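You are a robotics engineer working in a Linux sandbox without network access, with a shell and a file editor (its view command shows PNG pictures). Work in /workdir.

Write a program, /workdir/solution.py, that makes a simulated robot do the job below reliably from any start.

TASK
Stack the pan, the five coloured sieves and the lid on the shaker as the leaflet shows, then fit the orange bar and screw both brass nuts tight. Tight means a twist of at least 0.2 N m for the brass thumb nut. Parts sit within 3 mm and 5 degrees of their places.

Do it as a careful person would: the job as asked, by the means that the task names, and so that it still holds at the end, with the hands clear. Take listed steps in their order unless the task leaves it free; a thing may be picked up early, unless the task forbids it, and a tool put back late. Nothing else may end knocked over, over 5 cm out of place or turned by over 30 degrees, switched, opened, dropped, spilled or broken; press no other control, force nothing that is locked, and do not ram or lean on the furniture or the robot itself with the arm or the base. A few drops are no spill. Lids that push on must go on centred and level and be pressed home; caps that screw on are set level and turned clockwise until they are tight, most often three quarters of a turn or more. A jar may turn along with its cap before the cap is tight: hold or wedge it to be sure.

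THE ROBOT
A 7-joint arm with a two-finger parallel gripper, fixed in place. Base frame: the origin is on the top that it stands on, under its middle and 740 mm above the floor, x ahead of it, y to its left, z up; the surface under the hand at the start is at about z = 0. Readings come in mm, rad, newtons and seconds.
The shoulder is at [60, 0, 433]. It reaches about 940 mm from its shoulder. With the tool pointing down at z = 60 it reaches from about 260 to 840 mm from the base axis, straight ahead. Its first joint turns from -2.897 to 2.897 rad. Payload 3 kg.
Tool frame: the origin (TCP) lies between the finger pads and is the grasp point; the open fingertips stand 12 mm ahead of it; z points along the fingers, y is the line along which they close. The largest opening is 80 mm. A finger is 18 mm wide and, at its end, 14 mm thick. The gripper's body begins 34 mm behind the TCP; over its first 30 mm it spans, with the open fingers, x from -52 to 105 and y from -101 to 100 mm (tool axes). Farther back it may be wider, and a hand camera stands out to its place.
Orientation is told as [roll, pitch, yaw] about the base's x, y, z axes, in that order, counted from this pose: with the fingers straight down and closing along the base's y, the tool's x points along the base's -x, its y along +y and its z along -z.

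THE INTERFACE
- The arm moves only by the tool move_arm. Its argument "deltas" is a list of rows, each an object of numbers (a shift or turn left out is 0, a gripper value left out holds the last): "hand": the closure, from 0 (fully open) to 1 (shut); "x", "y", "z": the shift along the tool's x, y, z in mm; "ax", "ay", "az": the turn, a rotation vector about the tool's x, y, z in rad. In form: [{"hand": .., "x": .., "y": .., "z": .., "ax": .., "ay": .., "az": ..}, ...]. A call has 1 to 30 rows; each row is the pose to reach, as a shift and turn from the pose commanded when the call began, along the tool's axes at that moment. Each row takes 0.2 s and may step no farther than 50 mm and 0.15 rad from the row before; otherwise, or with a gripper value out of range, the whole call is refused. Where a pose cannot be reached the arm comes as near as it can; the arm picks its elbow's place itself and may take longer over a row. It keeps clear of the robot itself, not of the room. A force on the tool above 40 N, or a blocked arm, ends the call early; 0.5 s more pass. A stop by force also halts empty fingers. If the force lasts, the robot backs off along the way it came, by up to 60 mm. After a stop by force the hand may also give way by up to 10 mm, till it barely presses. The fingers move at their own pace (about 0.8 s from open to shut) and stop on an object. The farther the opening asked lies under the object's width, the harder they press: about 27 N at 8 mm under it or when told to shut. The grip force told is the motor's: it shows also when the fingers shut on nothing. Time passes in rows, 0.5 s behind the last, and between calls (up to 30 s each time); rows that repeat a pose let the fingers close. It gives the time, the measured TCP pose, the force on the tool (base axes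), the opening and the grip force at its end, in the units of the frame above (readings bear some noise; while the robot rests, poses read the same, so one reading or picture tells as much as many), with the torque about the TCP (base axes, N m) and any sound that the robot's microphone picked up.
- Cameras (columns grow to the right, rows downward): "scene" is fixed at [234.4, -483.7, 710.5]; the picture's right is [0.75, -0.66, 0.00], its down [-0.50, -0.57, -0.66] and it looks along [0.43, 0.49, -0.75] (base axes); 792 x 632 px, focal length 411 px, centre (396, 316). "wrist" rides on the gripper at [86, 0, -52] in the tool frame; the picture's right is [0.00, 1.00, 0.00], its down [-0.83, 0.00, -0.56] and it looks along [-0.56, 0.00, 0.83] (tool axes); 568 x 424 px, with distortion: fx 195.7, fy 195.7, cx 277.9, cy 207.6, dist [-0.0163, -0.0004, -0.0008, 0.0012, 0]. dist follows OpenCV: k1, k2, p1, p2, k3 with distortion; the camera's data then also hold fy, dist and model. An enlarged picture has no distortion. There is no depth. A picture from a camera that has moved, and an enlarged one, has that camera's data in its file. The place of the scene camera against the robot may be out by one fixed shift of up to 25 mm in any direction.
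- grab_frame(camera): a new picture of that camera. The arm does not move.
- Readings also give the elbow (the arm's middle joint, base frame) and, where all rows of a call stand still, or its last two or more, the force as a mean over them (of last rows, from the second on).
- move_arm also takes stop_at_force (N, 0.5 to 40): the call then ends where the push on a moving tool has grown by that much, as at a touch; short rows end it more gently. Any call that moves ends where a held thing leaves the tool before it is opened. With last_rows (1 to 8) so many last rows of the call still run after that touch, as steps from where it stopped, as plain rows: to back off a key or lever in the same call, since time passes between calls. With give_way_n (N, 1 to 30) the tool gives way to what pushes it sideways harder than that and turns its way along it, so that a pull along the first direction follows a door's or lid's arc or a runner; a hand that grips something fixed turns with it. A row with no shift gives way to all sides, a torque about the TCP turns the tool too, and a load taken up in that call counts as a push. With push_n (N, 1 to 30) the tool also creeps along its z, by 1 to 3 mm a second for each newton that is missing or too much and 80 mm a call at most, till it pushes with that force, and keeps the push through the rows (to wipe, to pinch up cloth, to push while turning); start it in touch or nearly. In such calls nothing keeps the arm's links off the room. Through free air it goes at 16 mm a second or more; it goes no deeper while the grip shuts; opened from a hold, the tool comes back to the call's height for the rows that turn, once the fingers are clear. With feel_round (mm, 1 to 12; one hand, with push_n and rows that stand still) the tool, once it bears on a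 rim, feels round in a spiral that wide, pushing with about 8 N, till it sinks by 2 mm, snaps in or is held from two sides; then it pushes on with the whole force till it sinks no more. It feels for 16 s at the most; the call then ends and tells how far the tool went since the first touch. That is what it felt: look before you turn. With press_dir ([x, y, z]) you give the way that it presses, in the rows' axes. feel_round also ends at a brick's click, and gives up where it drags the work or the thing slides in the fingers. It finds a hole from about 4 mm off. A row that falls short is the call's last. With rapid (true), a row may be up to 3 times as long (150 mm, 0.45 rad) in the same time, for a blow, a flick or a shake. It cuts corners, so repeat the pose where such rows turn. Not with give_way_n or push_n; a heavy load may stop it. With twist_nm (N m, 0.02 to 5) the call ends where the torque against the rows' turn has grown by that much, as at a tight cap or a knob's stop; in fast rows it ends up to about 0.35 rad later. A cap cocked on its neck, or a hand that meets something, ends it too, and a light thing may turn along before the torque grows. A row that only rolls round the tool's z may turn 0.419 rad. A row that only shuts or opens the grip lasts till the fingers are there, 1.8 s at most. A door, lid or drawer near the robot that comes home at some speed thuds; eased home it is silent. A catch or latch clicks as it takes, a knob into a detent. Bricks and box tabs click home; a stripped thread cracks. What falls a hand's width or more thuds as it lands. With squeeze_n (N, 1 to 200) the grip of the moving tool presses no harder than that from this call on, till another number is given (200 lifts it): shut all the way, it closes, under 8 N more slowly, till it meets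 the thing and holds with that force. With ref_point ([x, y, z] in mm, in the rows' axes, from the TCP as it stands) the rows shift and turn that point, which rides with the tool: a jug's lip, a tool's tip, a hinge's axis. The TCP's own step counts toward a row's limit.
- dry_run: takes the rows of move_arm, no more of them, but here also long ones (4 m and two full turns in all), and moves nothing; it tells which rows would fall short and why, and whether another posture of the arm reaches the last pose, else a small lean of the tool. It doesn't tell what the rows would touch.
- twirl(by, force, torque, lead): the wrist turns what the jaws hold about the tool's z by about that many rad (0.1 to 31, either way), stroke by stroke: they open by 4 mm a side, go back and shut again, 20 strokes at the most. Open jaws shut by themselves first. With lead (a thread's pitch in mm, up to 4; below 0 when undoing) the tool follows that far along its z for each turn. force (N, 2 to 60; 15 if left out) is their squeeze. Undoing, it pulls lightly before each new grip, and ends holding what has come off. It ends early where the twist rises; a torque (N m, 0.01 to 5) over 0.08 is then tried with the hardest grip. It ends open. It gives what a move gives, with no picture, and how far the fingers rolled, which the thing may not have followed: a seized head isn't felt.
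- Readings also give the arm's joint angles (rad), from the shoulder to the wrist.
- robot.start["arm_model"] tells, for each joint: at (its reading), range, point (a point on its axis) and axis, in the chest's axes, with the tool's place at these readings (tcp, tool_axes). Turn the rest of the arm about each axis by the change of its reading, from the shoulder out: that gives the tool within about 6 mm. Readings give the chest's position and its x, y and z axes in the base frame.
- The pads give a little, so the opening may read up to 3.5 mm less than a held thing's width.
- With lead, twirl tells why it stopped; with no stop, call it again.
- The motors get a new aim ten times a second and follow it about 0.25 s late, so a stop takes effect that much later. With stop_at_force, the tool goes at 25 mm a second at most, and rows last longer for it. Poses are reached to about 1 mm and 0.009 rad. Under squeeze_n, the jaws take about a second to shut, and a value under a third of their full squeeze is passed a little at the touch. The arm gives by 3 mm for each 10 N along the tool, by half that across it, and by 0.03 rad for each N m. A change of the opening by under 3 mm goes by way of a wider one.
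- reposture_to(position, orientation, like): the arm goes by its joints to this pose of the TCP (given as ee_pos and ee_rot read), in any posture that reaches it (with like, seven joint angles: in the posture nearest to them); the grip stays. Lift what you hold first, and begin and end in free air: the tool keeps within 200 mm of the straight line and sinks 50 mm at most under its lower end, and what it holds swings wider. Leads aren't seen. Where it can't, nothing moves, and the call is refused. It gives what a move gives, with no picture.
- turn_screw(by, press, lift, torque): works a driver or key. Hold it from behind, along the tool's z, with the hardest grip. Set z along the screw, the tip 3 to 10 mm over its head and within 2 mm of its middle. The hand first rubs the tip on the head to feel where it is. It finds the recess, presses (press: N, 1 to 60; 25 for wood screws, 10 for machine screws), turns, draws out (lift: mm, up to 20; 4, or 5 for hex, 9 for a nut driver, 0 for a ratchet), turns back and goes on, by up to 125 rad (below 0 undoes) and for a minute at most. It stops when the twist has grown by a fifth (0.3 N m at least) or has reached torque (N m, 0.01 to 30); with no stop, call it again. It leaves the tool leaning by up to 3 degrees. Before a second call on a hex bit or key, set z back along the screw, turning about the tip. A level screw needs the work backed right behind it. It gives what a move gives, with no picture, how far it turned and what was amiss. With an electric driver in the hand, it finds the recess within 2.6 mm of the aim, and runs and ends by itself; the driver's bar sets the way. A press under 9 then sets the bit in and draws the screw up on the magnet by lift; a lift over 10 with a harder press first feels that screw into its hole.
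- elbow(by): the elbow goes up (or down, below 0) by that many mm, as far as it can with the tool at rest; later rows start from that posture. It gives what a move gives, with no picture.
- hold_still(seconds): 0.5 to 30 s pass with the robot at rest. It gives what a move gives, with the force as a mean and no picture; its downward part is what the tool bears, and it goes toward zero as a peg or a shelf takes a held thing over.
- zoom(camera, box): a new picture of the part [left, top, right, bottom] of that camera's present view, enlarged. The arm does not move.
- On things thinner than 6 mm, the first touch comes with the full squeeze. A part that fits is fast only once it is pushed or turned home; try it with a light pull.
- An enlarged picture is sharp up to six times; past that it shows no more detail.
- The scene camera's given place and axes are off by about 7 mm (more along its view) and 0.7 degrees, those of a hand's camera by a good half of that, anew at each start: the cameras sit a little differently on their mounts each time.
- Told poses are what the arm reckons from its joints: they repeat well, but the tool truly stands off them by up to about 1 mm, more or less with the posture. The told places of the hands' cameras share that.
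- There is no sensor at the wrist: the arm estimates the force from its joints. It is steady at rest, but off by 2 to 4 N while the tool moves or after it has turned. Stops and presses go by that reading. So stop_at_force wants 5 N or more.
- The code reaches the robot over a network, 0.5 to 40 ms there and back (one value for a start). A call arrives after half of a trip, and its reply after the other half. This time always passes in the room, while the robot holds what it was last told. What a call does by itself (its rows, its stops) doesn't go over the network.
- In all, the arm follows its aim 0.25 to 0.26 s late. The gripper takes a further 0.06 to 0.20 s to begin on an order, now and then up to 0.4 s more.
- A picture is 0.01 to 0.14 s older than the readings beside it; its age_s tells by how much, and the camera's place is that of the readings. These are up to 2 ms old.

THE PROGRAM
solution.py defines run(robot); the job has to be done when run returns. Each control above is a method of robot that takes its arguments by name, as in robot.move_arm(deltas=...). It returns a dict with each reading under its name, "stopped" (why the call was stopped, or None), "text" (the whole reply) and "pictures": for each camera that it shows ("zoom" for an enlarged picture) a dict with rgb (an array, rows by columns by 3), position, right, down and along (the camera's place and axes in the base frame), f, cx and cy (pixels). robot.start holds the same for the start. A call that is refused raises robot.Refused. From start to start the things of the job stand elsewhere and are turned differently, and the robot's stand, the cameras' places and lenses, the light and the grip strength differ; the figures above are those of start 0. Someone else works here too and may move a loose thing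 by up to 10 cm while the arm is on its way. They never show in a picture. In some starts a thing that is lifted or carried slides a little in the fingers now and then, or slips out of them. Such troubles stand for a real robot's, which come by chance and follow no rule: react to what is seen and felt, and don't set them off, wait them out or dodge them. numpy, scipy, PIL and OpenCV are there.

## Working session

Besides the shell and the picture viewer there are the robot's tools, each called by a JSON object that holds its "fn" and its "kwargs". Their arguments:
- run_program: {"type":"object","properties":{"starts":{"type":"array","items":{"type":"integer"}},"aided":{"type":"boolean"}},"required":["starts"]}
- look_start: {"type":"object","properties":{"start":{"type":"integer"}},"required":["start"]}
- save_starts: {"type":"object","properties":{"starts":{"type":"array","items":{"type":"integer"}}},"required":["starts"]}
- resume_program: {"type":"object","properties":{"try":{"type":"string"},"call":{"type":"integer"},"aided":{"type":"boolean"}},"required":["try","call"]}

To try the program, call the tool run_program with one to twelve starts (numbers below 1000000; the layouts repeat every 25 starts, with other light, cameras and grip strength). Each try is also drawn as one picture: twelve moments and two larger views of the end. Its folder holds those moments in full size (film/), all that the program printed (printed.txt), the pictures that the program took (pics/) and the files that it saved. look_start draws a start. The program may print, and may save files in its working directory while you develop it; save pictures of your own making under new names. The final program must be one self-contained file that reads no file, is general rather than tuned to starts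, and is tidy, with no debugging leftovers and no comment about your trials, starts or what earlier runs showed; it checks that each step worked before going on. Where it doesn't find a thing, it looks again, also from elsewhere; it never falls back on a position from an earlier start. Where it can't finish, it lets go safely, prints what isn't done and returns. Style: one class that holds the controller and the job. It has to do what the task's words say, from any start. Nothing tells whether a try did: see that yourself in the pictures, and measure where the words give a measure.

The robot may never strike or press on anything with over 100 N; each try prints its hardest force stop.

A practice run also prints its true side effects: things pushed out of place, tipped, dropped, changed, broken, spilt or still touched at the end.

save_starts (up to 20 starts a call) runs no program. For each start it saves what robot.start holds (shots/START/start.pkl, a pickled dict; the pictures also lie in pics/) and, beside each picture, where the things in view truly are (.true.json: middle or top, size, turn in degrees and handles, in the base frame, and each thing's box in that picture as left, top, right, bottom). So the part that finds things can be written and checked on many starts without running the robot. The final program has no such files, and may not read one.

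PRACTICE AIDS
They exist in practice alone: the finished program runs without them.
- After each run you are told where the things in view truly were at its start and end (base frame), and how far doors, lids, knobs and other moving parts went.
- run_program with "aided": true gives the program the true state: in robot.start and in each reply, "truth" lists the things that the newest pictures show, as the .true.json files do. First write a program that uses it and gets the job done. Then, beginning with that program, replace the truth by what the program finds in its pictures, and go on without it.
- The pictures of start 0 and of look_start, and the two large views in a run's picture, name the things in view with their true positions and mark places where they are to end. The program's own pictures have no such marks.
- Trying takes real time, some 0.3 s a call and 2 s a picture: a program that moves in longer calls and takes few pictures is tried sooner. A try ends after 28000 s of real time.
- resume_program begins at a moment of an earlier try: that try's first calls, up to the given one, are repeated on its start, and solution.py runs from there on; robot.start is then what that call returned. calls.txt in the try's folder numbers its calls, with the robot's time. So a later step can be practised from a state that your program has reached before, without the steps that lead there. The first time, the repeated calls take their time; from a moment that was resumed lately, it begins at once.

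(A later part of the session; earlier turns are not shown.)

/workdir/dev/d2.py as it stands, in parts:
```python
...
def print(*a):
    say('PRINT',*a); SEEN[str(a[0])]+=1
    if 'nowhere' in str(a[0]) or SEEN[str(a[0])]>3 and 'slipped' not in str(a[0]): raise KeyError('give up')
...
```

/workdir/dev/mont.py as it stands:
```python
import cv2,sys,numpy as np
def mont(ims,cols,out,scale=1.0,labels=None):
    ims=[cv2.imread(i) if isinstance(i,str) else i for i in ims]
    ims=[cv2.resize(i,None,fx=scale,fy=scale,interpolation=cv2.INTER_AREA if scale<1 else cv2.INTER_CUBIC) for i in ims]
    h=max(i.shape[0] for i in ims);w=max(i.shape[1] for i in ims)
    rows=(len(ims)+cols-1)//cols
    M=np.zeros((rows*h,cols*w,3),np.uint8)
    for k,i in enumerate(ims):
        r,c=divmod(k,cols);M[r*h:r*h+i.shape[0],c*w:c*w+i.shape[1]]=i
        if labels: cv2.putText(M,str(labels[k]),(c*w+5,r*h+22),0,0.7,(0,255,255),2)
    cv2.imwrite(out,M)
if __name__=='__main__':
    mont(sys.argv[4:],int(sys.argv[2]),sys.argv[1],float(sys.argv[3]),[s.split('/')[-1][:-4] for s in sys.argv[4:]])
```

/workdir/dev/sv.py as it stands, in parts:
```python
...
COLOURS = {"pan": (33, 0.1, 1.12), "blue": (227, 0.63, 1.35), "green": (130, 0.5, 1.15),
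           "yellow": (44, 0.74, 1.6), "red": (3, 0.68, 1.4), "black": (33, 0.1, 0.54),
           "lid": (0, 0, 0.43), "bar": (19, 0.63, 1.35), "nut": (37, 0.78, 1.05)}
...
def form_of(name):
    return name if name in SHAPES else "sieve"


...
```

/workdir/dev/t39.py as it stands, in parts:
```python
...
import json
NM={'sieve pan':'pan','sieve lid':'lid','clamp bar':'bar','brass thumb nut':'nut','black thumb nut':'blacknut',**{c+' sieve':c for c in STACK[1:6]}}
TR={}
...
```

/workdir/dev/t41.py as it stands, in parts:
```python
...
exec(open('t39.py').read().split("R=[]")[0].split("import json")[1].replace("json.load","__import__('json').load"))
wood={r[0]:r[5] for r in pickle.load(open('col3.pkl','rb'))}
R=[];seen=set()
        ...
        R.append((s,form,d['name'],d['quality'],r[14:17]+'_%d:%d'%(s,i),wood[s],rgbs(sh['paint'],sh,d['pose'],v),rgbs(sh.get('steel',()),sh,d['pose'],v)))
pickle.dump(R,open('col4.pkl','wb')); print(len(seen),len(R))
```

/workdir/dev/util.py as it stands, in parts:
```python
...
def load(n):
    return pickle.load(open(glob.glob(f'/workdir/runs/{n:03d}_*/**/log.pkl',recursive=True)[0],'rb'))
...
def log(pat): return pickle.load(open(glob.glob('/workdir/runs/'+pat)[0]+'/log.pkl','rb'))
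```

```bash
cd /workdir/dev; cat > t43.py <<'E'
from sv import *
from util import *
W0=np.array([174,138,96.]); K=float(sys.argv[1])
def sh(h,s,b): a=np.radians(h); return np.array([s*np.cos(a),s*np.sin(a),K*np.log(b+.01)])
def seen(r):
    g=W0/r[5]; f=lambda L:np.array([sh(*cv2.cvtColor((x.reshape(1,1,3)*g/150).astype(np.float32),cv2.COLOR_RGB2HSV)[0,0]) for x in L])
    p,st=f(r[6]),f(r[7])
    return np.r_[max(p[:,:2],key=np.linalg.norm),p[:,2].mean()-(st[:,2].mean() if len(st) else 0)]
G=[{},{}]
for g,f in zip(G,('col3.pkl','col4.pkl')):
    for r in pickle.load(open(f,'rb')):
        if len(r[6]) and str(r[4])!='033_12:151': g.setdefault(r[2],[]).append(seen(r))
C={}
for n in COLOURS:
    X=np.array(G[0][n]+G[1][n]); m=np.percentile(X,[2,98],axis=0).mean(0)
    t=(round(np.degrees(np.arctan2(m[1],m[0]))%360),round(float(np.hypot(*m[:2])),2),round(float(np.exp(m[2]/K)),2)); t=eval(sys.argv[2]).get(n,t); C[n]=sh(*t); print(n,t,end='; ')
print()
for n in list(COLOURS)+['blacknut']:
    o=[]
    for g in G:
        if n not in g: continue
        X=np.array(g[n]); D={m:np.linalg.norm(X-C[m],axis=1) for m in C if form_of(m)==form_of(n.replace('blacknut','nut'))}
        o+=[np.sort(D[n])[-3:],(np.min([D[m] for m in D if m!=n] or [9],0)-D[n]).min().round(2)] if n in D else [np.sort(D['nut'])[:3]]
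    print(n,*o)
E
python3 t43.py 0.2 "{}"; python3 t43.py 0.3 "{'pan':(0,0,1.1),'black':(0,0,.53),'lid':(0,0,.5),'yellow':(47,.65,1.65)}"
```

```text
pan (48, 0.03, 1.06); blue (227, 0.6, 1.41); green (127, 0.49, 1.21); yellow (45, 0.7, 1.7); red (4, 0.69, 1.45); black (29, 0.12, 0.52); lid (321, 0.02, 0.49); bar (21, 0.66, 1.33); nut (35, 0.8, 0.88); 
pan [0.13 0.16 0.17] -0.01 [0.15 0.17 0.19] -0.02
blue [0.11 0.12 0.13] 0.38 [0.12 0.12 0.12] 0.4
green [0.11 0.12 0.16] 0.18 [0.12 0.13 0.14] 0.39
yellow [0.17 0.28 0.38] -0.06 [0.18 0.19 0.2 ] 0.3
red [0.08 0.08 0.08] 0.38 [0.1  0.11 0.12] 0.41
black [0.16 0.18 0.21] -0.06 [0.18 0.19 0.2 ] -0.04
lid [0.11 0.12 0.13] 8.87 [0.12 0.12 0.18] 8.82
bar [0.2 0.2 0.2] 8.8 [0.17 0.18 0.18] 8.82
nut [0.33 0.38 0.42] 8.58 [0.18 0.18 0.19] 8.81
blacknut [0.34 0.34 0.35]
pan (0, 0, 1.1); blue (227, 0.6, 1.41); green (127, 0.49, 1.21); yellow (47, 0.65, 1.65); red (4, 0.69, 1.45); black (0, 0, 0.53); lid (0, 0, 0.5); bar (21, 0.66, 1.33); nut (35, 0.8, 0.88); 
pan [0.16 0.19 0.2 ] 0.09 [0.15 0.17 0.17] 0.04
blue [0.12 0.12 0.14] 0.34 [0.13 0.14 0.14] 0.36
green [0.12 0.13 0.17] 0.19 [0.12 0.13 0.15] 0.38
yellow [0.2  0.23 0.32] 0.02 [0.22 0.24 0.24] 0.28
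red [0.08 0.09 0.1 ] 0.37 [0.11 0.11 0.12] 0.43
black [0.28 0.3  0.33] 0.03 [0.19 0.19 0.21] 0.06
lid [0.15 0.18 0.18] 8.82 [0.18 0.18 0.19] 8.81
bar [0.2  0.2  0.21] 8.79 [0.18 0.18 0.19] 8.81
nut [0.33 0.39 0.43] 8.57 [0.18 0.18 0.19] 8.81
blacknut [0.39 0.4  0.41]
```

```bash
cd /workdir/dev && cat build.sh && wc -l s0_head.py s1_vision.py s2_arm.py s3_job.py && cat s0_head.py
```

```text
#!/bin/bash
cd /workdir/dev; cat s0_head.py s1_vision.py s2_arm.py s3_job.py > sv.py; cat sv.py "$@" > ../solution.py; python3 -c "import ast;ast.parse(open('/workdir/solution.py').read())"; wc -l ../solution.py
  268 s0_head.py
  458 s1_vision.py
  145 s2_arm.py
  735 s3_job.py
 1606 total
"""Builds the sieve stack on the shaker and clamps it with the bar and the two nuts.

Lengths are in mm and angles in rad. A pose is a 4 x 4 matrix in the base frame. A part's own
frame has its origin in the middle of its foot, with z pointing up through it.
"""
import itertools
from collections import Counter
from contextlib import suppress
from functools import cache
from types import SimpleNamespace

import cv2
import numpy as np
from scipy.sparse.csgraph import dijkstra
from scipy.spatial.distance import cdist
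from scipy.spatial.transform import Rotation

# ------------------------------------------------------------------------------------- the kit

STACK = ("pan", "blue", "green", "yellow", "red", "black", "lid")  # as on the leaflet, bottom up
SEAT_Z = 36.0        # top of the shaker's mat
NEST_PITCH = 24.0    # height that each nested sieve adds
ROD_X = 74.0         # each rod's distance from the shaker's middle
BAR_Z = 208.0        # the rods' shoulders
NUT_Z = 220.0        # top of the fitted bar
STUD_TOP = 237.0
THREAD_START = 227.5  # a nut slips down the stud this far before its thread takes
THREAD_PITCH = 1.25
NUT_TORQUE = 0.2     # N m
LEAFLET_WIDTH, LEAFLET_HEIGHT, LEAFLET_LEAN = 420.0, 297.0, 0.47
LEAST_QUALITY = 0.55  # share of a shape's outline that must lie on edges for it to count as seen
MAP_STEP = 4

# Each part's usual hue (degrees), saturation and brightness compared with that of bare steel.
STEEL_BRIGHTNESS = 150
COLOURS = {"pan": (33, 0.1, 1.12), "blue": (227, 0.63, 1.35), "green": (130, 0.5, 1.15),
           "yellow": (44, 0.74, 1.6), "red": (3, 0.68, 1.4), "black": (33, 0.1, 0.54),
           "lid": (0, 0, 0.43), "bar": (19, 0.63, 1.35), "nut": (37, 0.78, 1.05)}

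# The solid: tubes (inner radius, outer radius, bottom, top) and boxes (half x, half y, top).
# Its clear edges: circles, holes and the underside's circles (x, radius, z), frames (half x,
# half y, z) and the flanks of posts (x, radius, bottom, top); face is the height of the clearest.
# paint and steel: circles along which its colour and its bare steel show. grips: where the
# fingertips go (x, y, z); there the part is width thick and the fingers open to gape.
# overlap: how far it sinks into its seat.
SHAPES = {
    "sieve": dict(
        half=(39, 39), height=30, face=30,
        tubes=[(0, 34, 0, 1), (36, 38.8, 6, 7.8), (36.5, 37.7, 1, 29)],
        circles=[(0, 38.85, 29.45), (0, 36.2, 29.45), (0, 39.25, 7.8), (0, 38, 8.3),
                 (0, 36.25, 19.8)],
        paint=[(0, 37.5, 30), (0, 36.2, 24.5)], steel=[(0, 24, 7), (0, 36.2, 14)],
        grips=[(0, 37, 15), (0, -37, 15)], width=3, gape=22, overlap=6),
    "lid": dict(
        half=(39, 39), height=27, face=9,
        tubes=[(0, 34, 0, 6), (0, 38.5, 6, 8.6), (0, 11.5, 9, 26.5)],
        circles=[(0, 38.7, 8.7), (0, 11.7, 26.7), (0, 11.9, 8.85)],
        paint=[(0, 6, 27)],
        grips=[(0, 0, 12)], width=23.5, gape=40, overlap=6),
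    "nut": dict(
        half=(13.5, 13.5), height=14, face=14,
        tubes=[(4.3, 7.8, 0, 4), (4.3, 12.3, 4, 14)],
        circles=[(0, 12.44, 14), (0, 13.1, 4.7)], holes=[(0, 4.14, 14)],
        underside=[(0, 4.14, 0), (0, 7.95, 0), (0, 12.44, 4), (0, 13.1, 13.3)],
        posts=[(0, 13.25, 5.5, 12.5), (0, 7.95, 0.5, 3.5)],
        paint=[(0, 8.5, 14), (0, 13, 9), (0, 10.5, 4)],
        grips=[(0, 0, 2.5)], width=25.5, gape=37, overlap=STUD_TOP - THREAD_START),
    "bar": dict(
        half=(90, 12), height=12, face=12,
        boxes=[(90, 12, 12)], frames=[(90, 12, 0), (90, 12, 12)],
        circles=[], holes=[(x, 4.65, 12) for x in (-ROD_X, ROD_X)],
        paint=[(x, 7, 12) for x in (-50, 0, 50)],
        grips=[(x, 0, 2.5) for x in (0, -30, 30)], width=24, gape=35, overlap=STUD_TOP - BAR_Z),
    "shaker": dict(
        boxes=[(87.5, 45.5, 34.5)], tubes=[(36.3, 40.7, 35, 40.5)], frames=[(88, 46, 35)],
        circles=[(0, 41.05, 41), (0, 36.1, 41)] + [
            (x, radius, z) for x in (-ROD_X, ROD_X) for radius, z in ((7, BAR_Z), (3, STUD_TOP))],
        posts=[(x, radius, bottom, top) for x in (-ROD_X, ROD_X)
               for radius, bottom, top in ((6.95, 150, 203), (3.97, 214, 234))]),
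}

# ------------------------------------------------------------------------------------ geometry


def shift(x=0.0, y=0.0, z=0.0):
    pose = np.eye(4)
    pose[:3, 3] = x, y, z
    return pose


def turn(x=0.0, y=0.0, z=0.0):
    """The pose that turns by this rotation vector."""
    pose = np.eye(4)
    pose[:3, :3] = cv2.Rodrigues(np.array([x, y, z], float))[0]
    return pose


FINGERS_DOWN = turn(y=np.pi)
inverse = np.linalg.inv


def apply(pose, points):
    return np.asarray(points) @ pose[:3, :3].T + pose[:3, 3]


def unit(vectors):
    return vectors / (np.linalg.norm(vectors, axis=-1, keepdims=True) + 1e-12)


def nudged(pose, step):
    """The pose after a shift and a turn (six numbers) along its own axes."""
    return pose @ shift(*step[:3]) @ turn(*step[3:])


def step_between(start, end):
    """The six numbers that nudge one pose into the other."""
    change = inverse(start) @ end
    return np.r_[change[:3, 3], Rotation.from_matrix(change[:3, :3]).as_rotvec()]


def distance(pose, other):
    return np.linalg.norm(pose[:3, 3] - other[:3, 3])


def tilt_of(pose):
    return np.arccos(np.clip(pose[2, 2], -1, 1))


def yaw_of(pose):
    return np.arctan2(pose[1, 0] - pose[0, 1], pose[0, 0] + pose[1, 1])


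def levelled(pose, z):
    """The pose set upright at this height."""
    return shift(pose[0, 3], pose[1, 3], z) @ turn(z=yaw_of(pose))


def ring(radius, z, count, x=0.0):
    angles = np.arange(count) * 2 * np.pi / count
    return np.c_[x + radius * np.cos(angles), radius * np.sin(angles), np.full(count, z)]


def lattice(*axes):
    """Every combination of the values given for each axis, as rows."""
    return np.stack(np.meshgrid(*axes, indexing="ij"), -1).reshape(-1, len(axes)).astype(float)


def span(half, step):
    """Values from -half to half, zero among them, at most step apart."""
    return np.linspace(-half, half, 2 * int(np.ceil(half / step)) + 1)


def balls_at(points, radius):
    return np.c_[points, np.full(len(points), radius)]


# --------------------------------------------------------------------------------------- parts


# How a part may rest on a surface. Only the nut is apt to tumble.
UPRIGHT = np.eye(4)
ON_ITS_SIDE = shift(z=13.5) @ turn(y=np.pi / 2) @ shift(z=-9)
UPSIDE_DOWN = shift(z=14) @ turn(y=np.pi)
HOVER = 50.0  # how far above a part the hand stops to look at it
LEANS = (0, 0.15, -0.15, 0.3, -0.3, 0.45, -0.42, 0.6, 0.8)  # any more, and the hand meets the bench


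def form_of(name):
    return name if name in SHAPES else "sieve"


def make_part(name, pose, doubt=0.0, rest=UPRIGHT):
    return SimpleNamespace(name=name, shape=SHAPES[form_of(name)], pose=pose, doubt=doubt,
                           rest=rest)


def footing(part):
    """The pose of the surface that a part rests on."""
    return part.pose @ inverse(part.rest)


def is_round(shape):
    return "frames" not in shape


def same_looks(shape, rest=UPRIGHT):
    """The turns about the vertical after which a resting shape takes up the same room."""
    count = 24 if is_round(shape) and abs(rest[2, 2]) > 0.5 else 2
    return [turn(z=2 * np.pi * i / count) for i in range(count)]


def leeway(shape, sideways, upward, tilt):
    """How far each of the six numbers of a shape's pose may be off."""
    yaw = 1e-3 if is_round(shape) else sideways / 70
    return np.array([sideways, sideways, upward, tilt, tilt, yaw])


def sits_at(pose, target, play=2.5):
    """Whether a measured pose, if there is one, is the target's, to within play in height."""
    if pose is None:
        return False
    x, y, z = apply(inverse(target.pose), pose[:3, 3])
    return np.hypot(x, y) < 2.8 and abs(z) + tilt_of(pose) * target.shape["half"][0] < play


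def covers(part, point, margin):
    """Whether a point lies over or under a part."""
    (x, y, _), (length, width) = apply(inverse(part.pose), point), part.shape["half"]
    return np.hypot(max(abs(x) - length + width, 0), y) < width + margin


def distinct(sightings):
    """The least doubtful sighting of each part. What looks like a nut on the bar is its hole."""
    parts = []
    for part in sorted(sightings, key=lambda sighting: (sighting.name == "nut", sighting.doubt)):
        if not any(covers(other, part.pose[:3, 3], 9) for other in parts):
            parts.append(part)
    return parts


def fingertips_at(x, y, z, lean=0.0):
    """The tool pose, leaning about the line that the fingers close along, with their tips at z."""
    return shift(x, y, z + 12 * np.cos(lean) + 9 * abs(np.sin(lean))) @ FINGERS_DOWN @ turn(y=lean)


def approaches(part, places, cost):
    """The ways of bringing the fingertips down to some places at a part; squarely costs least."""
    base, ways = footing(part), []
    tips = lattice([-9, 9], np.array([-1, 1]) * (part.shape["gape"] / 2 + 14), 12)
    for place, lean in itertools.product(places, LEANS):
        hover, work = (base @ place @ fingertips_at(0, 0, z, lean) for z in (HOVER, 0))
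        if apply(work, tips)[:, 2].min() > 1:
            slant = tilt_of(inverse(part.pose) @ work @ FINGERS_DOWN)
            ways.append((cost + 20 * slant * (3 + slant), [hover, work]))
    return ways


def handholds(part):
    """Where the fingertips may go to draw a part along the bench, and how far they are open.

    They press on its top or reach into it; a far sieve is hooked by one finger of the open hand.
    """
    if form_of(part.name) == "sieve":
        return [(shift(z=23), 0), (shift(0, 32, 27.5) @ turn(x=-0.24) @ shift(0, 40), 80)]
    return [(shift(z=part.shape["height"]), 0)]


def bulk(part):
    """A part's upper faces as balls (x, y, z, radius)."""
    shape = part.shape
    points = [lattice(span(x - 2, 12), span(y - 2, 25), top - 2)
              for x, y, top in shape.get("boxes", ())]
    points += [ring(outer - 2, top - 2, int(8 + outer / 2.5))
               for _, outer, _, top in shape.get("tubes", ())[-2:]]
    points.append(ring(shape["half"][1] / 2, 2, 6))
    return balls_at(apply(part.pose, np.concatenate(points)), 2.5)


def shaker_bulk(pose):
    """The shaker's base with its knob (either way round), feet, rods and studs, as balls."""
    balls = np.concatenate([
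        lattice(span(87, 10), span(45, 15), SEAT_Z - 8, 8), [(60, -52, 17, 9), (-60, 52, 17, 9)],
        lattice([-104, 104], span(6, 6), 0, 7),
        lattice([-ROD_X, ROD_X], 0, np.arange(BAR_Z - 4, SEAT_Z, -6), 7.5),
        lattice([-ROD_X, ROD_X], 0, np.arange(STUD_TOP - 3, BAR_Z, -5), 4.5)])
    return np.c_[apply(pose, balls[:, :3]), balls[:, 3]]
```

```bash
cd /workdir/dev && cat s1_vision.py
```

```text
# ------------------------------------------------------------------------------------ pictures


def gradients(rgb):
    """An image with its colour slopes and their noise level."""
    rgb = rgb.astype(np.float32)
    smooth = cv2.GaussianBlur(rgb, (0, 0), 1.1)
    gx, gy = (cv2.Sobel(smooth, -1, *order, scale=1 / 8) for order in ((1, 0), (0, 1)))
    grain = np.percentile(np.sqrt((gx ** 2 + gy ** 2).sum(-1)), 35)
    return dict(rgb=rgb, slopes=(gx, gy), grain=max(0.25, grain))


def make_view(picture):
    """A picture with its camera."""
    axes = np.array([picture["right"], picture["down"], picture["along"]], float)
    return SimpleNamespace(
        **gradients(picture["rgb"]), eye=np.array(picture["position"], float),
        axes=Rotation.from_matrix(axes).as_matrix(), f=picture["f"],
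        centre=np.array([picture["cx"], picture["cy"]]) - 0.5, hand=None)


def camera_pose(view):
    pose = shift(*view.eye)
    pose[:3, :3] = view.axes.T
    return pose


def place_camera(view, pose):
    view.eye, view.axes = pose[:3, 3], pose[:3, :3].T


def project(view, points):
    local = (points - view.eye) @ view.axes.T
    return view.f * local[..., :2] / np.maximum(local[..., 2:], 1e-3) + view.centre


def pixels_per_mm(view, points):
    return view.f / np.maximum((points - view.eye) @ view.axes[2], 1.0)


def read(image, pixels, outside=0.0):
    """The image's values at a 2-D array of pixel places."""
    return cv2.remap(image, pixels.astype(np.float32), None, cv2.INTER_LINEAR,
                     borderValue=(outside,) * 4)


def in_sight(view, points):
    """Which points lie within the picture and not behind the gripper."""
    pixels = project(view, points)
    seen = ((pixels > 2) & (pixels < np.array(view.rgb.shape[1::-1]) - 3)).all(-1)
    if view.hand is not None:
        to_tool = inverse(view.tool)
        eye = apply(to_tool, view.eye)
        rays = apply(to_tool, points) - eye + 1e-9
        for low, high in view.hand:
            a, b = (low - eye) / rays, (high - eye) / rays
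            enter, leave = np.minimum(a, b).max(-1), np.maximum(a, b).min(-1)
            seen &= (enter > leave) | (enter > 1) | (leave < 0)
    return seen


def unhidden(shape, pose, view, points):
    """Which points, given in a shape's frame, show in the view."""
    rays = unit(apply(inverse(pose), view.eye) - points)
    x, y, z = (points[:, None] + rays[:, None] * np.arange(0.7, 90, 1.1)[:, None]).T
    radius, inside = np.hypot(x, y), np.zeros(x.shape, bool)
    for inner, outer, bottom, top in shape.get("tubes", ()):
        inside |= (radius >= inner) & (radius < outer) & (z > bottom) & (z < top)
    for half_x, half_y, top in shape.get("boxes", ()):
        inside |= (abs(x) < half_x) & (abs(y) < half_y) & (z > 0) & (z < top)
    return ~inside.any(0) & in_sight(view, apply(pose, points))


def edges_of(shape, eye):
    """Points on a shape's edges and their tangents, in its frame."""
    edges, around = [], np.cross([0, 0, 1], ring(1, 0, 60))
    circles = shape["circles"] + shape.get("holes", [])
    for x, radius, z in circles if eye[2] > 0 else shape.get("underside", circles):
        edges.append((ring(radius, z, 60, x), around))
    for half_x, half_y, z in shape.get("frames", ()):
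        edges.append((lattice(span(half_x - 3, 6), [-half_y, half_y], z), [1, 0, 0]))
        edges.append((lattice([-half_x, half_x], span(half_y - 3, 4), z), [0, 1, 0]))
    for x, radius, bottom, top in shape.get("posts", ()):
        graze = np.arccos(radius / max(radius, np.hypot(eye[0] - x, eye[1])))
        for angle in np.arctan2(eye[1], eye[0] - x) + np.array([-graze, graze]):
            edges.append((lattice(x + radius * np.cos(angle), radius * np.sin(angle),
                                  np.linspace(bottom, top, 10)), [0, 0, 1]))
    return (np.concatenate([points for points, _ in edges]),
            np.concatenate([np.broadcast_to(way, points.shape) for points, way in edges]))


def outline(shape, pose, view):
    """A shape's visible edge points (in its frame) and the edges' normals in the picture."""
    points, tangents = edges_of(shape, apply(inverse(pose), view.eye))
    seen = unhidden(shape, pose, view, points)
    points, tangents = points[seen], tangents[seen]
    pixels = project(view, apply(pose, points))
    normals = unit(project(view, apply(pose, points + 0.1 * tangents)) - pixels)[:, ::-1] * [1, -1]
    cells = np.rint(2 * pixels / pixels_per_mm(view, pose[:3, 3]))
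    apart = np.sort(np.unique(cells, axis=0, return_index=True)[1])
    return points[apart], normals[apart]


def doubled(directions):
    """Directions in a plane with their angles doubled, so that opposite ones become the same."""
    x, y = directions[:, 0], directions[:, 1]
    return np.c_[x * x - y * y, 2 * x * y]


def edge_field(slopes, grain, blur):
    """Each pixel's edge direction as a double-angle vector, nearly one long on a clear edge."""
    gx, gy = slopes
    field = np.dstack([(gx * gx - gy * gy).sum(-1), 2 * (gx * gy).sum(-1)])
    field = cv2.GaussianBlur(field, (0, 0), blur)
    power = np.linalg.norm(field, axis=-1)
    around = cv2.GaussianBlur(power, (0, 0), 2 + 2 * blur)
    return field / (0.7 * power + 0.5 * around + float(2.5 * grain) ** 2)[..., None]


def best_match(shape, view, pose, freedom):
    """Searches round a pose, from coarse to fine, for the one whose outline lies best on edges.

    freedom: how far each of the pose's six numbers may be off.
    """
    points, normals = outline(shape, pose, view)
    if len(points) < 20:
        return pose
    thinning = len(points) // 160 + 1
    points, wanted = points[::thinning], doubled(normals[::thinning])
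    levers = np.r_[1, 1, 1, np.sqrt((points ** 2).sum(1).mean() - (points ** 2).mean(0))]
    scale, chance = pixels_per_mm(view, pose[:3, 3]), np.random.default_rng(0)
    steps = chance.uniform(-1, 1, (1500, 6)) * freedom
    for coarseness in np.geomspace(max(1.2, (levers * freedom).max() / 4), 0.4, 6):
        turns = Rotation.from_rotvec(steps[:, 3:]).as_matrix()
        pixels = project(view, apply(pose, points @ turns.transpose(0, 2, 1) + steps[:, None, :3]))
        left, top = (max(0, int(pixels[..., i].min()) - 8) for i in (0, 1))
        right, bottom = (int(pixels[..., i].max()) + 8 for i in (0, 1))
        field = edge_field([s[top:bottom, left:right] for s in view.slopes], view.grain,
                           np.clip(0.5 * coarseness * scale, 0.5, 10))
        scores = (read(field, pixels - (left, top)) * wanted).sum((1, 2))
        best = steps[np.argsort(-scores)[:25]]
        jitter = chance.normal(size=(600, 6)) * np.minimum(freedom, coarseness / levers) / 2
        steps = np.r_[best, np.repeat(best, 24, 0) + jitter].clip(np.negative(freedom), freedom)
    return nudged(pose, steps[0])


def edge_marks(shape, pose, view, reach):
    """The picture's edges that lie within reach (mm) of the outline's points."""
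    points, normals = outline(shape, pose, view)
    if not len(points):
        return None
    world = apply(pose, points)
    pixels, scale = project(view, world), pixels_per_mm(view, world)
    taps = np.linspace(-1, 1, 31)
    offsets = np.maximum(reach * scale, 2.0)[:, None] * taps
    gx, gy = (read(s, pixels[:, None] + offsets[..., None] * normals[:, None])
              for s in view.slopes)
    nx, ny = normals.T[..., None, None]
    across = np.linalg.norm(gx * nx + gy * ny, axis=-1)
    along = np.linalg.norm(gx * ny - gy * nx, axis=-1)
    peak = (across > 2.5 * view.grain) & (across > 2 * along)
    peak[:, 1:-1] &= (across[:, 1:-1] >= across[:, :-2]) & (across[:, 1:-1] > across[:, 2:])
    peak[:, [0, -1]] = False
    best = (peak * np.sqrt(across) * np.exp(-1.5 * taps ** 2)).argmax(1)
    found = peak.any(1)
    pixels += offsets[np.arange(len(points)), best, None] * normals
    return SimpleNamespace(view=view, points=points[found], normals=normals[found],
                           pixels=pixels[found], sought=len(points),
                           noise=np.hypot(0.6, 0.12 * scale[found]))


def misfit(marks, pose):
    """How far each edge mark lies off the outline, in units of its noise."""
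    offsets = project(marks.view, apply(pose, marks.points)) - marks.pixels
    return (offsets * marks.normals).sum(1) / marks.noise


def solve(errors, step, freedom, rounds=5):
    """Adjusts step to make errors(step) small, giving little heed to those that stay large.

    freedom: how far each of step's numbers is likely to be from zero.
    """
    freedom = np.asarray(freedom, float)
    for _ in range(rounds):
        now = errors(step)
        slopes = np.array([errors(step + 1e-3 * row) - now for row in np.diag(freedom)]) * 1e3
        weighted = slopes / (1 + (now / max(1, 2 * np.median(abs(now)))) ** 2)
        step = step - freedom * np.linalg.solve(weighted @ slopes.T + 9 * np.eye(len(step)),
                                                weighted @ now + 9 * step / freedom)
    return step


def locate(shape, view, expected, freedom, curved=False):
    """A shape's pose near the expected one, and the share of its outline that lies on edges.

    curved: an outline that is nearly straight counts for nothing, as it would fit any line.
    """
    pose = best_match(shape, view, expected, freedom)
    step = step_between(expected, pose)
    for reach in (1.3, 0.9, 0.8):
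        marks = edge_marks(shape, pose, view, reach)
        if marks is None or len(marks.points) < 20:
            return pose, 0.0
        step = solve(lambda trial, m=marks: misfit(m, nudged(expected, trial)), step, freedom)
        pose = nudged(expected, step)
    normals = marks.normals[abs(misfit(marks, pose)) < 2]
    if curved and np.linalg.norm(doubled(normals).sum(0)) > 0.8 * len(normals):
        return pose, 0.0
    return pose, len(normals) / max(50, marks.sought)


def flatten(view, plane, half_x, half_y, step):
    """The picture laid out on a plane: the grid's points, their colours and which are seen."""
    x, y = np.meshgrid(span(half_x, step), span(half_y, step))
    points = apply(plane, np.dstack([x, y, 0 * x]))
    return points, read(view.rgb, project(view, points)), in_sight(view, points)


def peaks(score, spacing, count, least):
    """Rows and columns of the highest local maxima."""
    tops = (score >= cv2.dilate(score, np.ones((spacing, spacing)))) & (score > least)
    return sorted(zip(*np.nonzero(tops)), key=lambda place: -score[place])[:count]


def turned_grid(half, step, yaw):
    """The coordinates of a square grid's points along axes that are turned by yaw."""
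    x, y = np.meshgrid(*[np.arange(-(half // step), half // step + 1) * step] * 2)
    return x * np.cos(yaw) + y * np.sin(yaw), y * np.cos(yaw) - x * np.sin(yaw)


def zone_mean(image, zone):
    return cv2.filter2D(image.astype(np.float32), -1, (zone / zone.sum()).astype(np.float32))


def shaker_guesses(view, around, half, step):
    """Poses where the picture shows a bright ring on a dark mat within a bright border."""
    points, rgb, seen = flatten(view, shift(*around[:2], SEAT_Z + 3), half, half, step)
    light = np.log(rgb.mean(-1) + 20)
    radius = np.hypot(*turned_grid(110, step, 0))
    inner = zone_mean(light, radius < 32)
    hoop = zone_mean(light, abs(radius - 38.5) < 3) - inner
    yaws = np.arange(18) * np.pi / 18
    scores = []
    for yaw in yaws:
        a, b = turned_grid(110, step, yaw)
        beyond = np.maximum(abs(a) - 87, abs(b) - 45)
        mat = (beyond < -3) & (radius > 45)
        dark = np.max([inner, zone_mean(light, mat & (a > 0)), zone_mean(light, mat & (a < 0))], 0)
        border = np.minimum(*(zone_mean(light, (abs(beyond - 4) < 4) & (side * b > 0))
                              for side in (-1, 1)))
        scores.append(border - dark)
    score = np.sqrt(np.max(scores, 0).clip(0) * hoop.clip(0))
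    score *= zone_mean(seen, radius < 60) > 0.9
    return [shift(*points[i, j, :2]) @ turn(z=yaws[np.argmax([s[i, j] for s in scores])])
            for i, j in peaks(score, 25, 4, 0.08)]


def find_shaker(views, around, half):
    """The shaker's pose as the best of these views shows it, or None."""
    found = [(0.55, None)]
    for view in views:
        for pose in shaker_guesses(view, around, half, 3):
            pose, quality = locate(SHAPES["shaker"], view, pose, (10, 10, 10, 0.02, 0.02, 0.13))
            found.append((quality, levelled(pose, 0)))
    return max(found, key=lambda entry: entry[0])[1]


def calibrate(views, mount, shaker):
    """The wrist camera's pose in the tool frame and the shaker's pose that best fit the views."""
    shape, marks = SHAPES["shaker"], []
    for view in views:
        pose, quality = locate(shape, view, shaker, (18, 18, 12, 0.02, 0.02, 0.05))
        if quality > 0.5:
            marks.append(edge_marks(shape, pose, view, 0.8))
    if len(marks) < 3:
        return None

    def poses(trial):
        for view in views:
            place_camera(view, view.tool @ nudged(mount, trial[:6]))
        return nudged(mount, trial[:6]), nudged(shaker, trial[6:])

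    def errors(trial):
        pose = poses(trial)[1]
        return np.concatenate([misfit(m, pose) for m in marks])

    step = np.zeros(12)
    for _ in range(3):
        step = solve(errors, step, (4, 4, 4, 0.01, 0.01, 0.01, 10, 10, 0.2, 0.002, 0.002, 0.1))
        marks = [edge_marks(shape, poses(step)[1], m.view, 0.8) for m in marks]
    return poses(step)


def stitched(tiles):
    """One view made of enlarged pictures that were all taken from the same pose."""
    f = tiles[0].f
    corners = np.concatenate([(np.array([(1, 1), np.array(t.rgb.shape[1::-1]) - 2]) - t.centre)
                              * f / t.f for t in tiles])
    centre, (width, height) = -corners.min(0), np.ptp(corners, axis=0).astype(int)
    rays = (np.dstack(np.meshgrid(np.arange(width), np.arange(height))) - centre) / f
    rgb = np.full((height, width, 3), np.nan, np.float32)
    for tile in tiles:
        rgb = np.where(np.isnan(rgb), read(tile.rgb, rays * tile.f + tile.centre, np.nan), rgb)
    return SimpleNamespace(**{**vars(tiles[0]), **gradients(np.nan_to_num(rgb)), "centre": centre})


def part_guesses(shape, view, area, count=10):
    """Upright poses on the table where the picture has edges like those of a shape's top face.

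    area: a pose on the table with the half length and half width to search round it.
    """
    plane, half_x, half_y = area
    step = 1.0 if max(shape["half"]) < 20 else 2.0
    grid, rgb, _ = flatten(view, plane @ shift(z=shape["face"]), half_x, half_y, step)
    field = edge_field(gradients(rgb)["slopes"], view.grain, 0.8)
    points, tangents = edges_of(shape, np.array([0, 0, 1000]))
    top, reach = abs(points[:, 2] - shape["face"]) < 2, int(np.hypot(*shape["half"]) / step) + 1
    yaws = np.arange(0, np.pi, 0.07) if "frames" in shape else [0.0]
    score, which = np.zeros(grid.shape[:2], np.float32), np.zeros(grid.shape[:2])
    for yaw in yaws:
        columns, rows, _ = np.rint(apply(turn(z=yaw), points[top]) / step).astype(int).T + reach
        kernel = np.zeros((2 * reach + 1, 2 * reach + 1, 2), np.float32)
        np.add.at(kernel, (rows, columns), -doubled(apply(turn(z=yaw), tangents[top])) / top.sum())
        match = sum(cv2.filter2D(field[..., i], -1, kernel[..., i]) for i in (0, 1))
        score, which = np.maximum(score, match), np.where(match > score, yaw, which)
    return [shift(*grid[place][:2], plane[2, 3]) @ turn(z=yaw_of(plane) + which[place])
            for place in peaks(score, 9, count, 0.22)]


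def shade(hue, saturation, brightness):
    """A colour as a point in a space where distance tells unlikeness."""
    angle = np.radians(hue)
    return np.array([saturation * np.cos(angle), saturation * np.sin(angle),
                     0.2 * np.log(brightness + 0.01)])


def shades_along(circles, shape, pose, view):
    """The colour of each of a shape's circles that shows in the view."""
    shades = []
    for x, radius, z in circles:
        points = ring(radius, z, 60, x)
        points = apply(pose, points[unhidden(shape, pose, view, points)])
        if len(points):
            rgb = np.median(read(view.rgb, project(view, points)[None]), 1, keepdims=True)
            shades.append(shade(*cv2.cvtColor(rgb / STEEL_BRIGHTNESS, cv2.COLOR_RGB2HSV)[0, 0]))
    return np.array(shades)


def identify(form, pose, view, names):
    """The named part that a thing of this form is most like in colour; None if it is like none."""
    shape = SHAPES[form]
    paint = shades_along(shape["paint"], shape, pose, view)
    steel = shades_along(shape.get("steel", ()), shape, pose, view)
    if not len(paint):
        return None
    chroma = max(paint[:, :2], key=np.linalg.norm)  # glare pales a colour
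    seen = np.r_[chroma, paint[:, 2].mean() - (steel[:, 2].mean() if len(steel) else 0)]
    doubt, name = min((np.linalg.norm(seen - shade(*COLOURS[name])), name)
                      for name in names if form_of(name) == form)
    return make_part(name, pose, doubt) if doubt < 0.35 else None


def find_parts(view, area, names):
    """Those of the named parts that stand upright on the bench within an area."""
    found = []
    for form in sorted(set(map(form_of, names))):
        shape = SHAPES[form]
        for guess in part_guesses(shape, view, area):
            pose, quality = locate(shape, view, guess, leeway(shape, 4, 1.5, 0.01))
            part = identify(form, pose, view, names) if quality > LEAST_QUALITY else None
            if part:
                found.append(make_part(part.name, levelled(pose, 0), part.doubt + 1 - quality))
    return found


def ways_to_lie(part):
    """The poses over the origin, each with its rest, in which a part may lie after a fall."""
    shape, level = part.shape, footing(part)[2, 3]
    if part.name == "nut":
        lies = [(shift(), UPRIGHT), (shift(), UPSIDE_DOWN)]
        lies += [(spin, ON_ITS_SIDE) for spin in same_looks(shape)[::2]]
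    else:
        level = level - 12 if level > SEAT_Z + 12 else 0
        lies = [(shift(z=z), UPRIGHT) for z in (0, 12, 24, 36)]
        for slope in (turn(*axis) for axis in np.r_[ring(0.25, 0, 8), ring(0.55, 0, 12)]):
            lies.append((shift(z=np.hypot(*slope[2, :2] * shape["half"])) @ slope, UPRIGHT))
    surface = shift(z=level) @ turn(z=yaw_of(footing(part)))
    return [(surface @ base @ rest, rest) for base, rest in lies]


def scrutinize(part, view):
    """How a part lies that shows about where expected: it may have tumbled or rest on things."""
    def tried(pose, rest, sideways, upward, tilt):
        yaw = leeway(part.shape, sideways, upward, tilt)[5] if abs(rest[2, 2]) > 0.5 else 0.3
        freedom = np.array([(sideways, sideways, upward), (tilt, tilt, yaw)]) @ abs(rest[:3, :3])
        pose, quality = locate(part.shape, view, pose, freedom.ravel(), is_round(part.shape))
        return make_part(part.name, pose, 1 - quality, rest)

    best = tried(part.pose, part.rest, 6, 3, 0.05)
    if best.doubt > 0.2:
        is_nut, others = part.name == "nut", []
        face = [0, 0, 9 if is_nut else part.shape["face"]]
        ray = apply(part.pose, face) - view.eye
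        for pose, rest in ways_to_lie(part):
            point = apply(pose, face) - view.eye
            others.append(tried(shift(*ray * point[2] / ray[2] - point) @ pose, rest,
                                *((8, 1.5, 0.02) if is_nut else (12, 7, 0.18))))
        best = min([best] + [other for other in others if other.doubt < best.doubt - 0.06],
                   key=lambda each: each.doubt)
    base = footing(best)
    if base[2, 3] < 3 and tilt_of(base) < 0.06:
        best.pose = levelled(base, 0) @ best.rest
    return best


def bench_map(view, area):
    """A grid on the bench, which of its points are seen bare and which are seen covered."""
    grid, rgb, seen = flatten(view, *area, MAP_STEP)
    light = np.log(cv2.GaussianBlur(rgb, (0, 0), 0.7) + 10)
    near = seen & (np.linalg.norm(grid - area[0][:3, 3], axis=-1) < 280)
    red, green, blue = np.moveaxis(light - np.median(light[near], 0), -1, 0)
    warmth, tinge = red - blue, green - 0.6 * red - 0.4 * blue
    bare = (warmth > -0.27) & (warmth < 0.38) & (abs(tinge) < 0.08) & (green > -0.75)
    bare = cv2.morphologyEx(bare.astype(np.uint8), cv2.MORPH_CLOSE, np.ones((3, 3))) > 0
    return grid, seen & bare, seen & ~bare


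def leaflet_balls(grid, bare, covered, shaker):
    """The leaflet that faces the shaker as balls, found by its straight foot; none if unseen."""
    half = LEAFLET_WIDTH / 2
    best, foot = 0.55, None
    for yaw in np.r_[span(0.3, 0.03), np.pi + span(0.3, 0.03)]:
        a, b = turned_grid(half + 60, MAP_STEP, yaw)
        behind = abs(b - 15) < 15
        score = (zone_mean(covered, behind & (abs(a) < half))
                 * zone_mean(bare, (abs(b + 10) < 10) & (abs(a) < half))
                 * (2 + zone_mean(bare, behind & (abs(abs(a) - half - 25) < 20))) / 3)
        score *= apply(inverse(shaker @ turn(z=yaw)), grid)[..., 1] > 100
        if score.max() > best:
            best = score.max()
            foot = shift(*grid.reshape(-1, 3)[score.argmax()]) @ turn(z=yaw_of(shaker) + yaw)
    if foot is None:
        return np.zeros((0, 4))
    sheet = lattice(span(half, 21), 0, np.linspace(0, LEAFLET_HEIGHT, 14))
    return balls_at(apply(foot @ turn(x=-LEAFLET_LEAN), sheet), 6)


def clutter_balls(grid, covered, eye, known):
    """Low heaps of balls where the bench is covered by something other than the known balls."""
    depth = cv2.distanceTransform(covered.astype(np.uint8), cv2.DIST_L2, 3)[::3, ::3] * MAP_STEP
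    fringe = (depth > 0) & (depth < 50)
    points = grid[::3, ::3][fringe]
    points[:, 2] = np.minimum(10 + 1.5 * depth[fringe], 55)
    stretch = eye[2] / (eye[2] - known[:, 2])
    shadows = eye[:2] + (known[:, :2] - eye[:2]) * stretch[:, None]
    return balls_at(points[(cdist(points[:, :2], shadows) > 20 + known[:, 3] * stretch).all(1)], 5)
```

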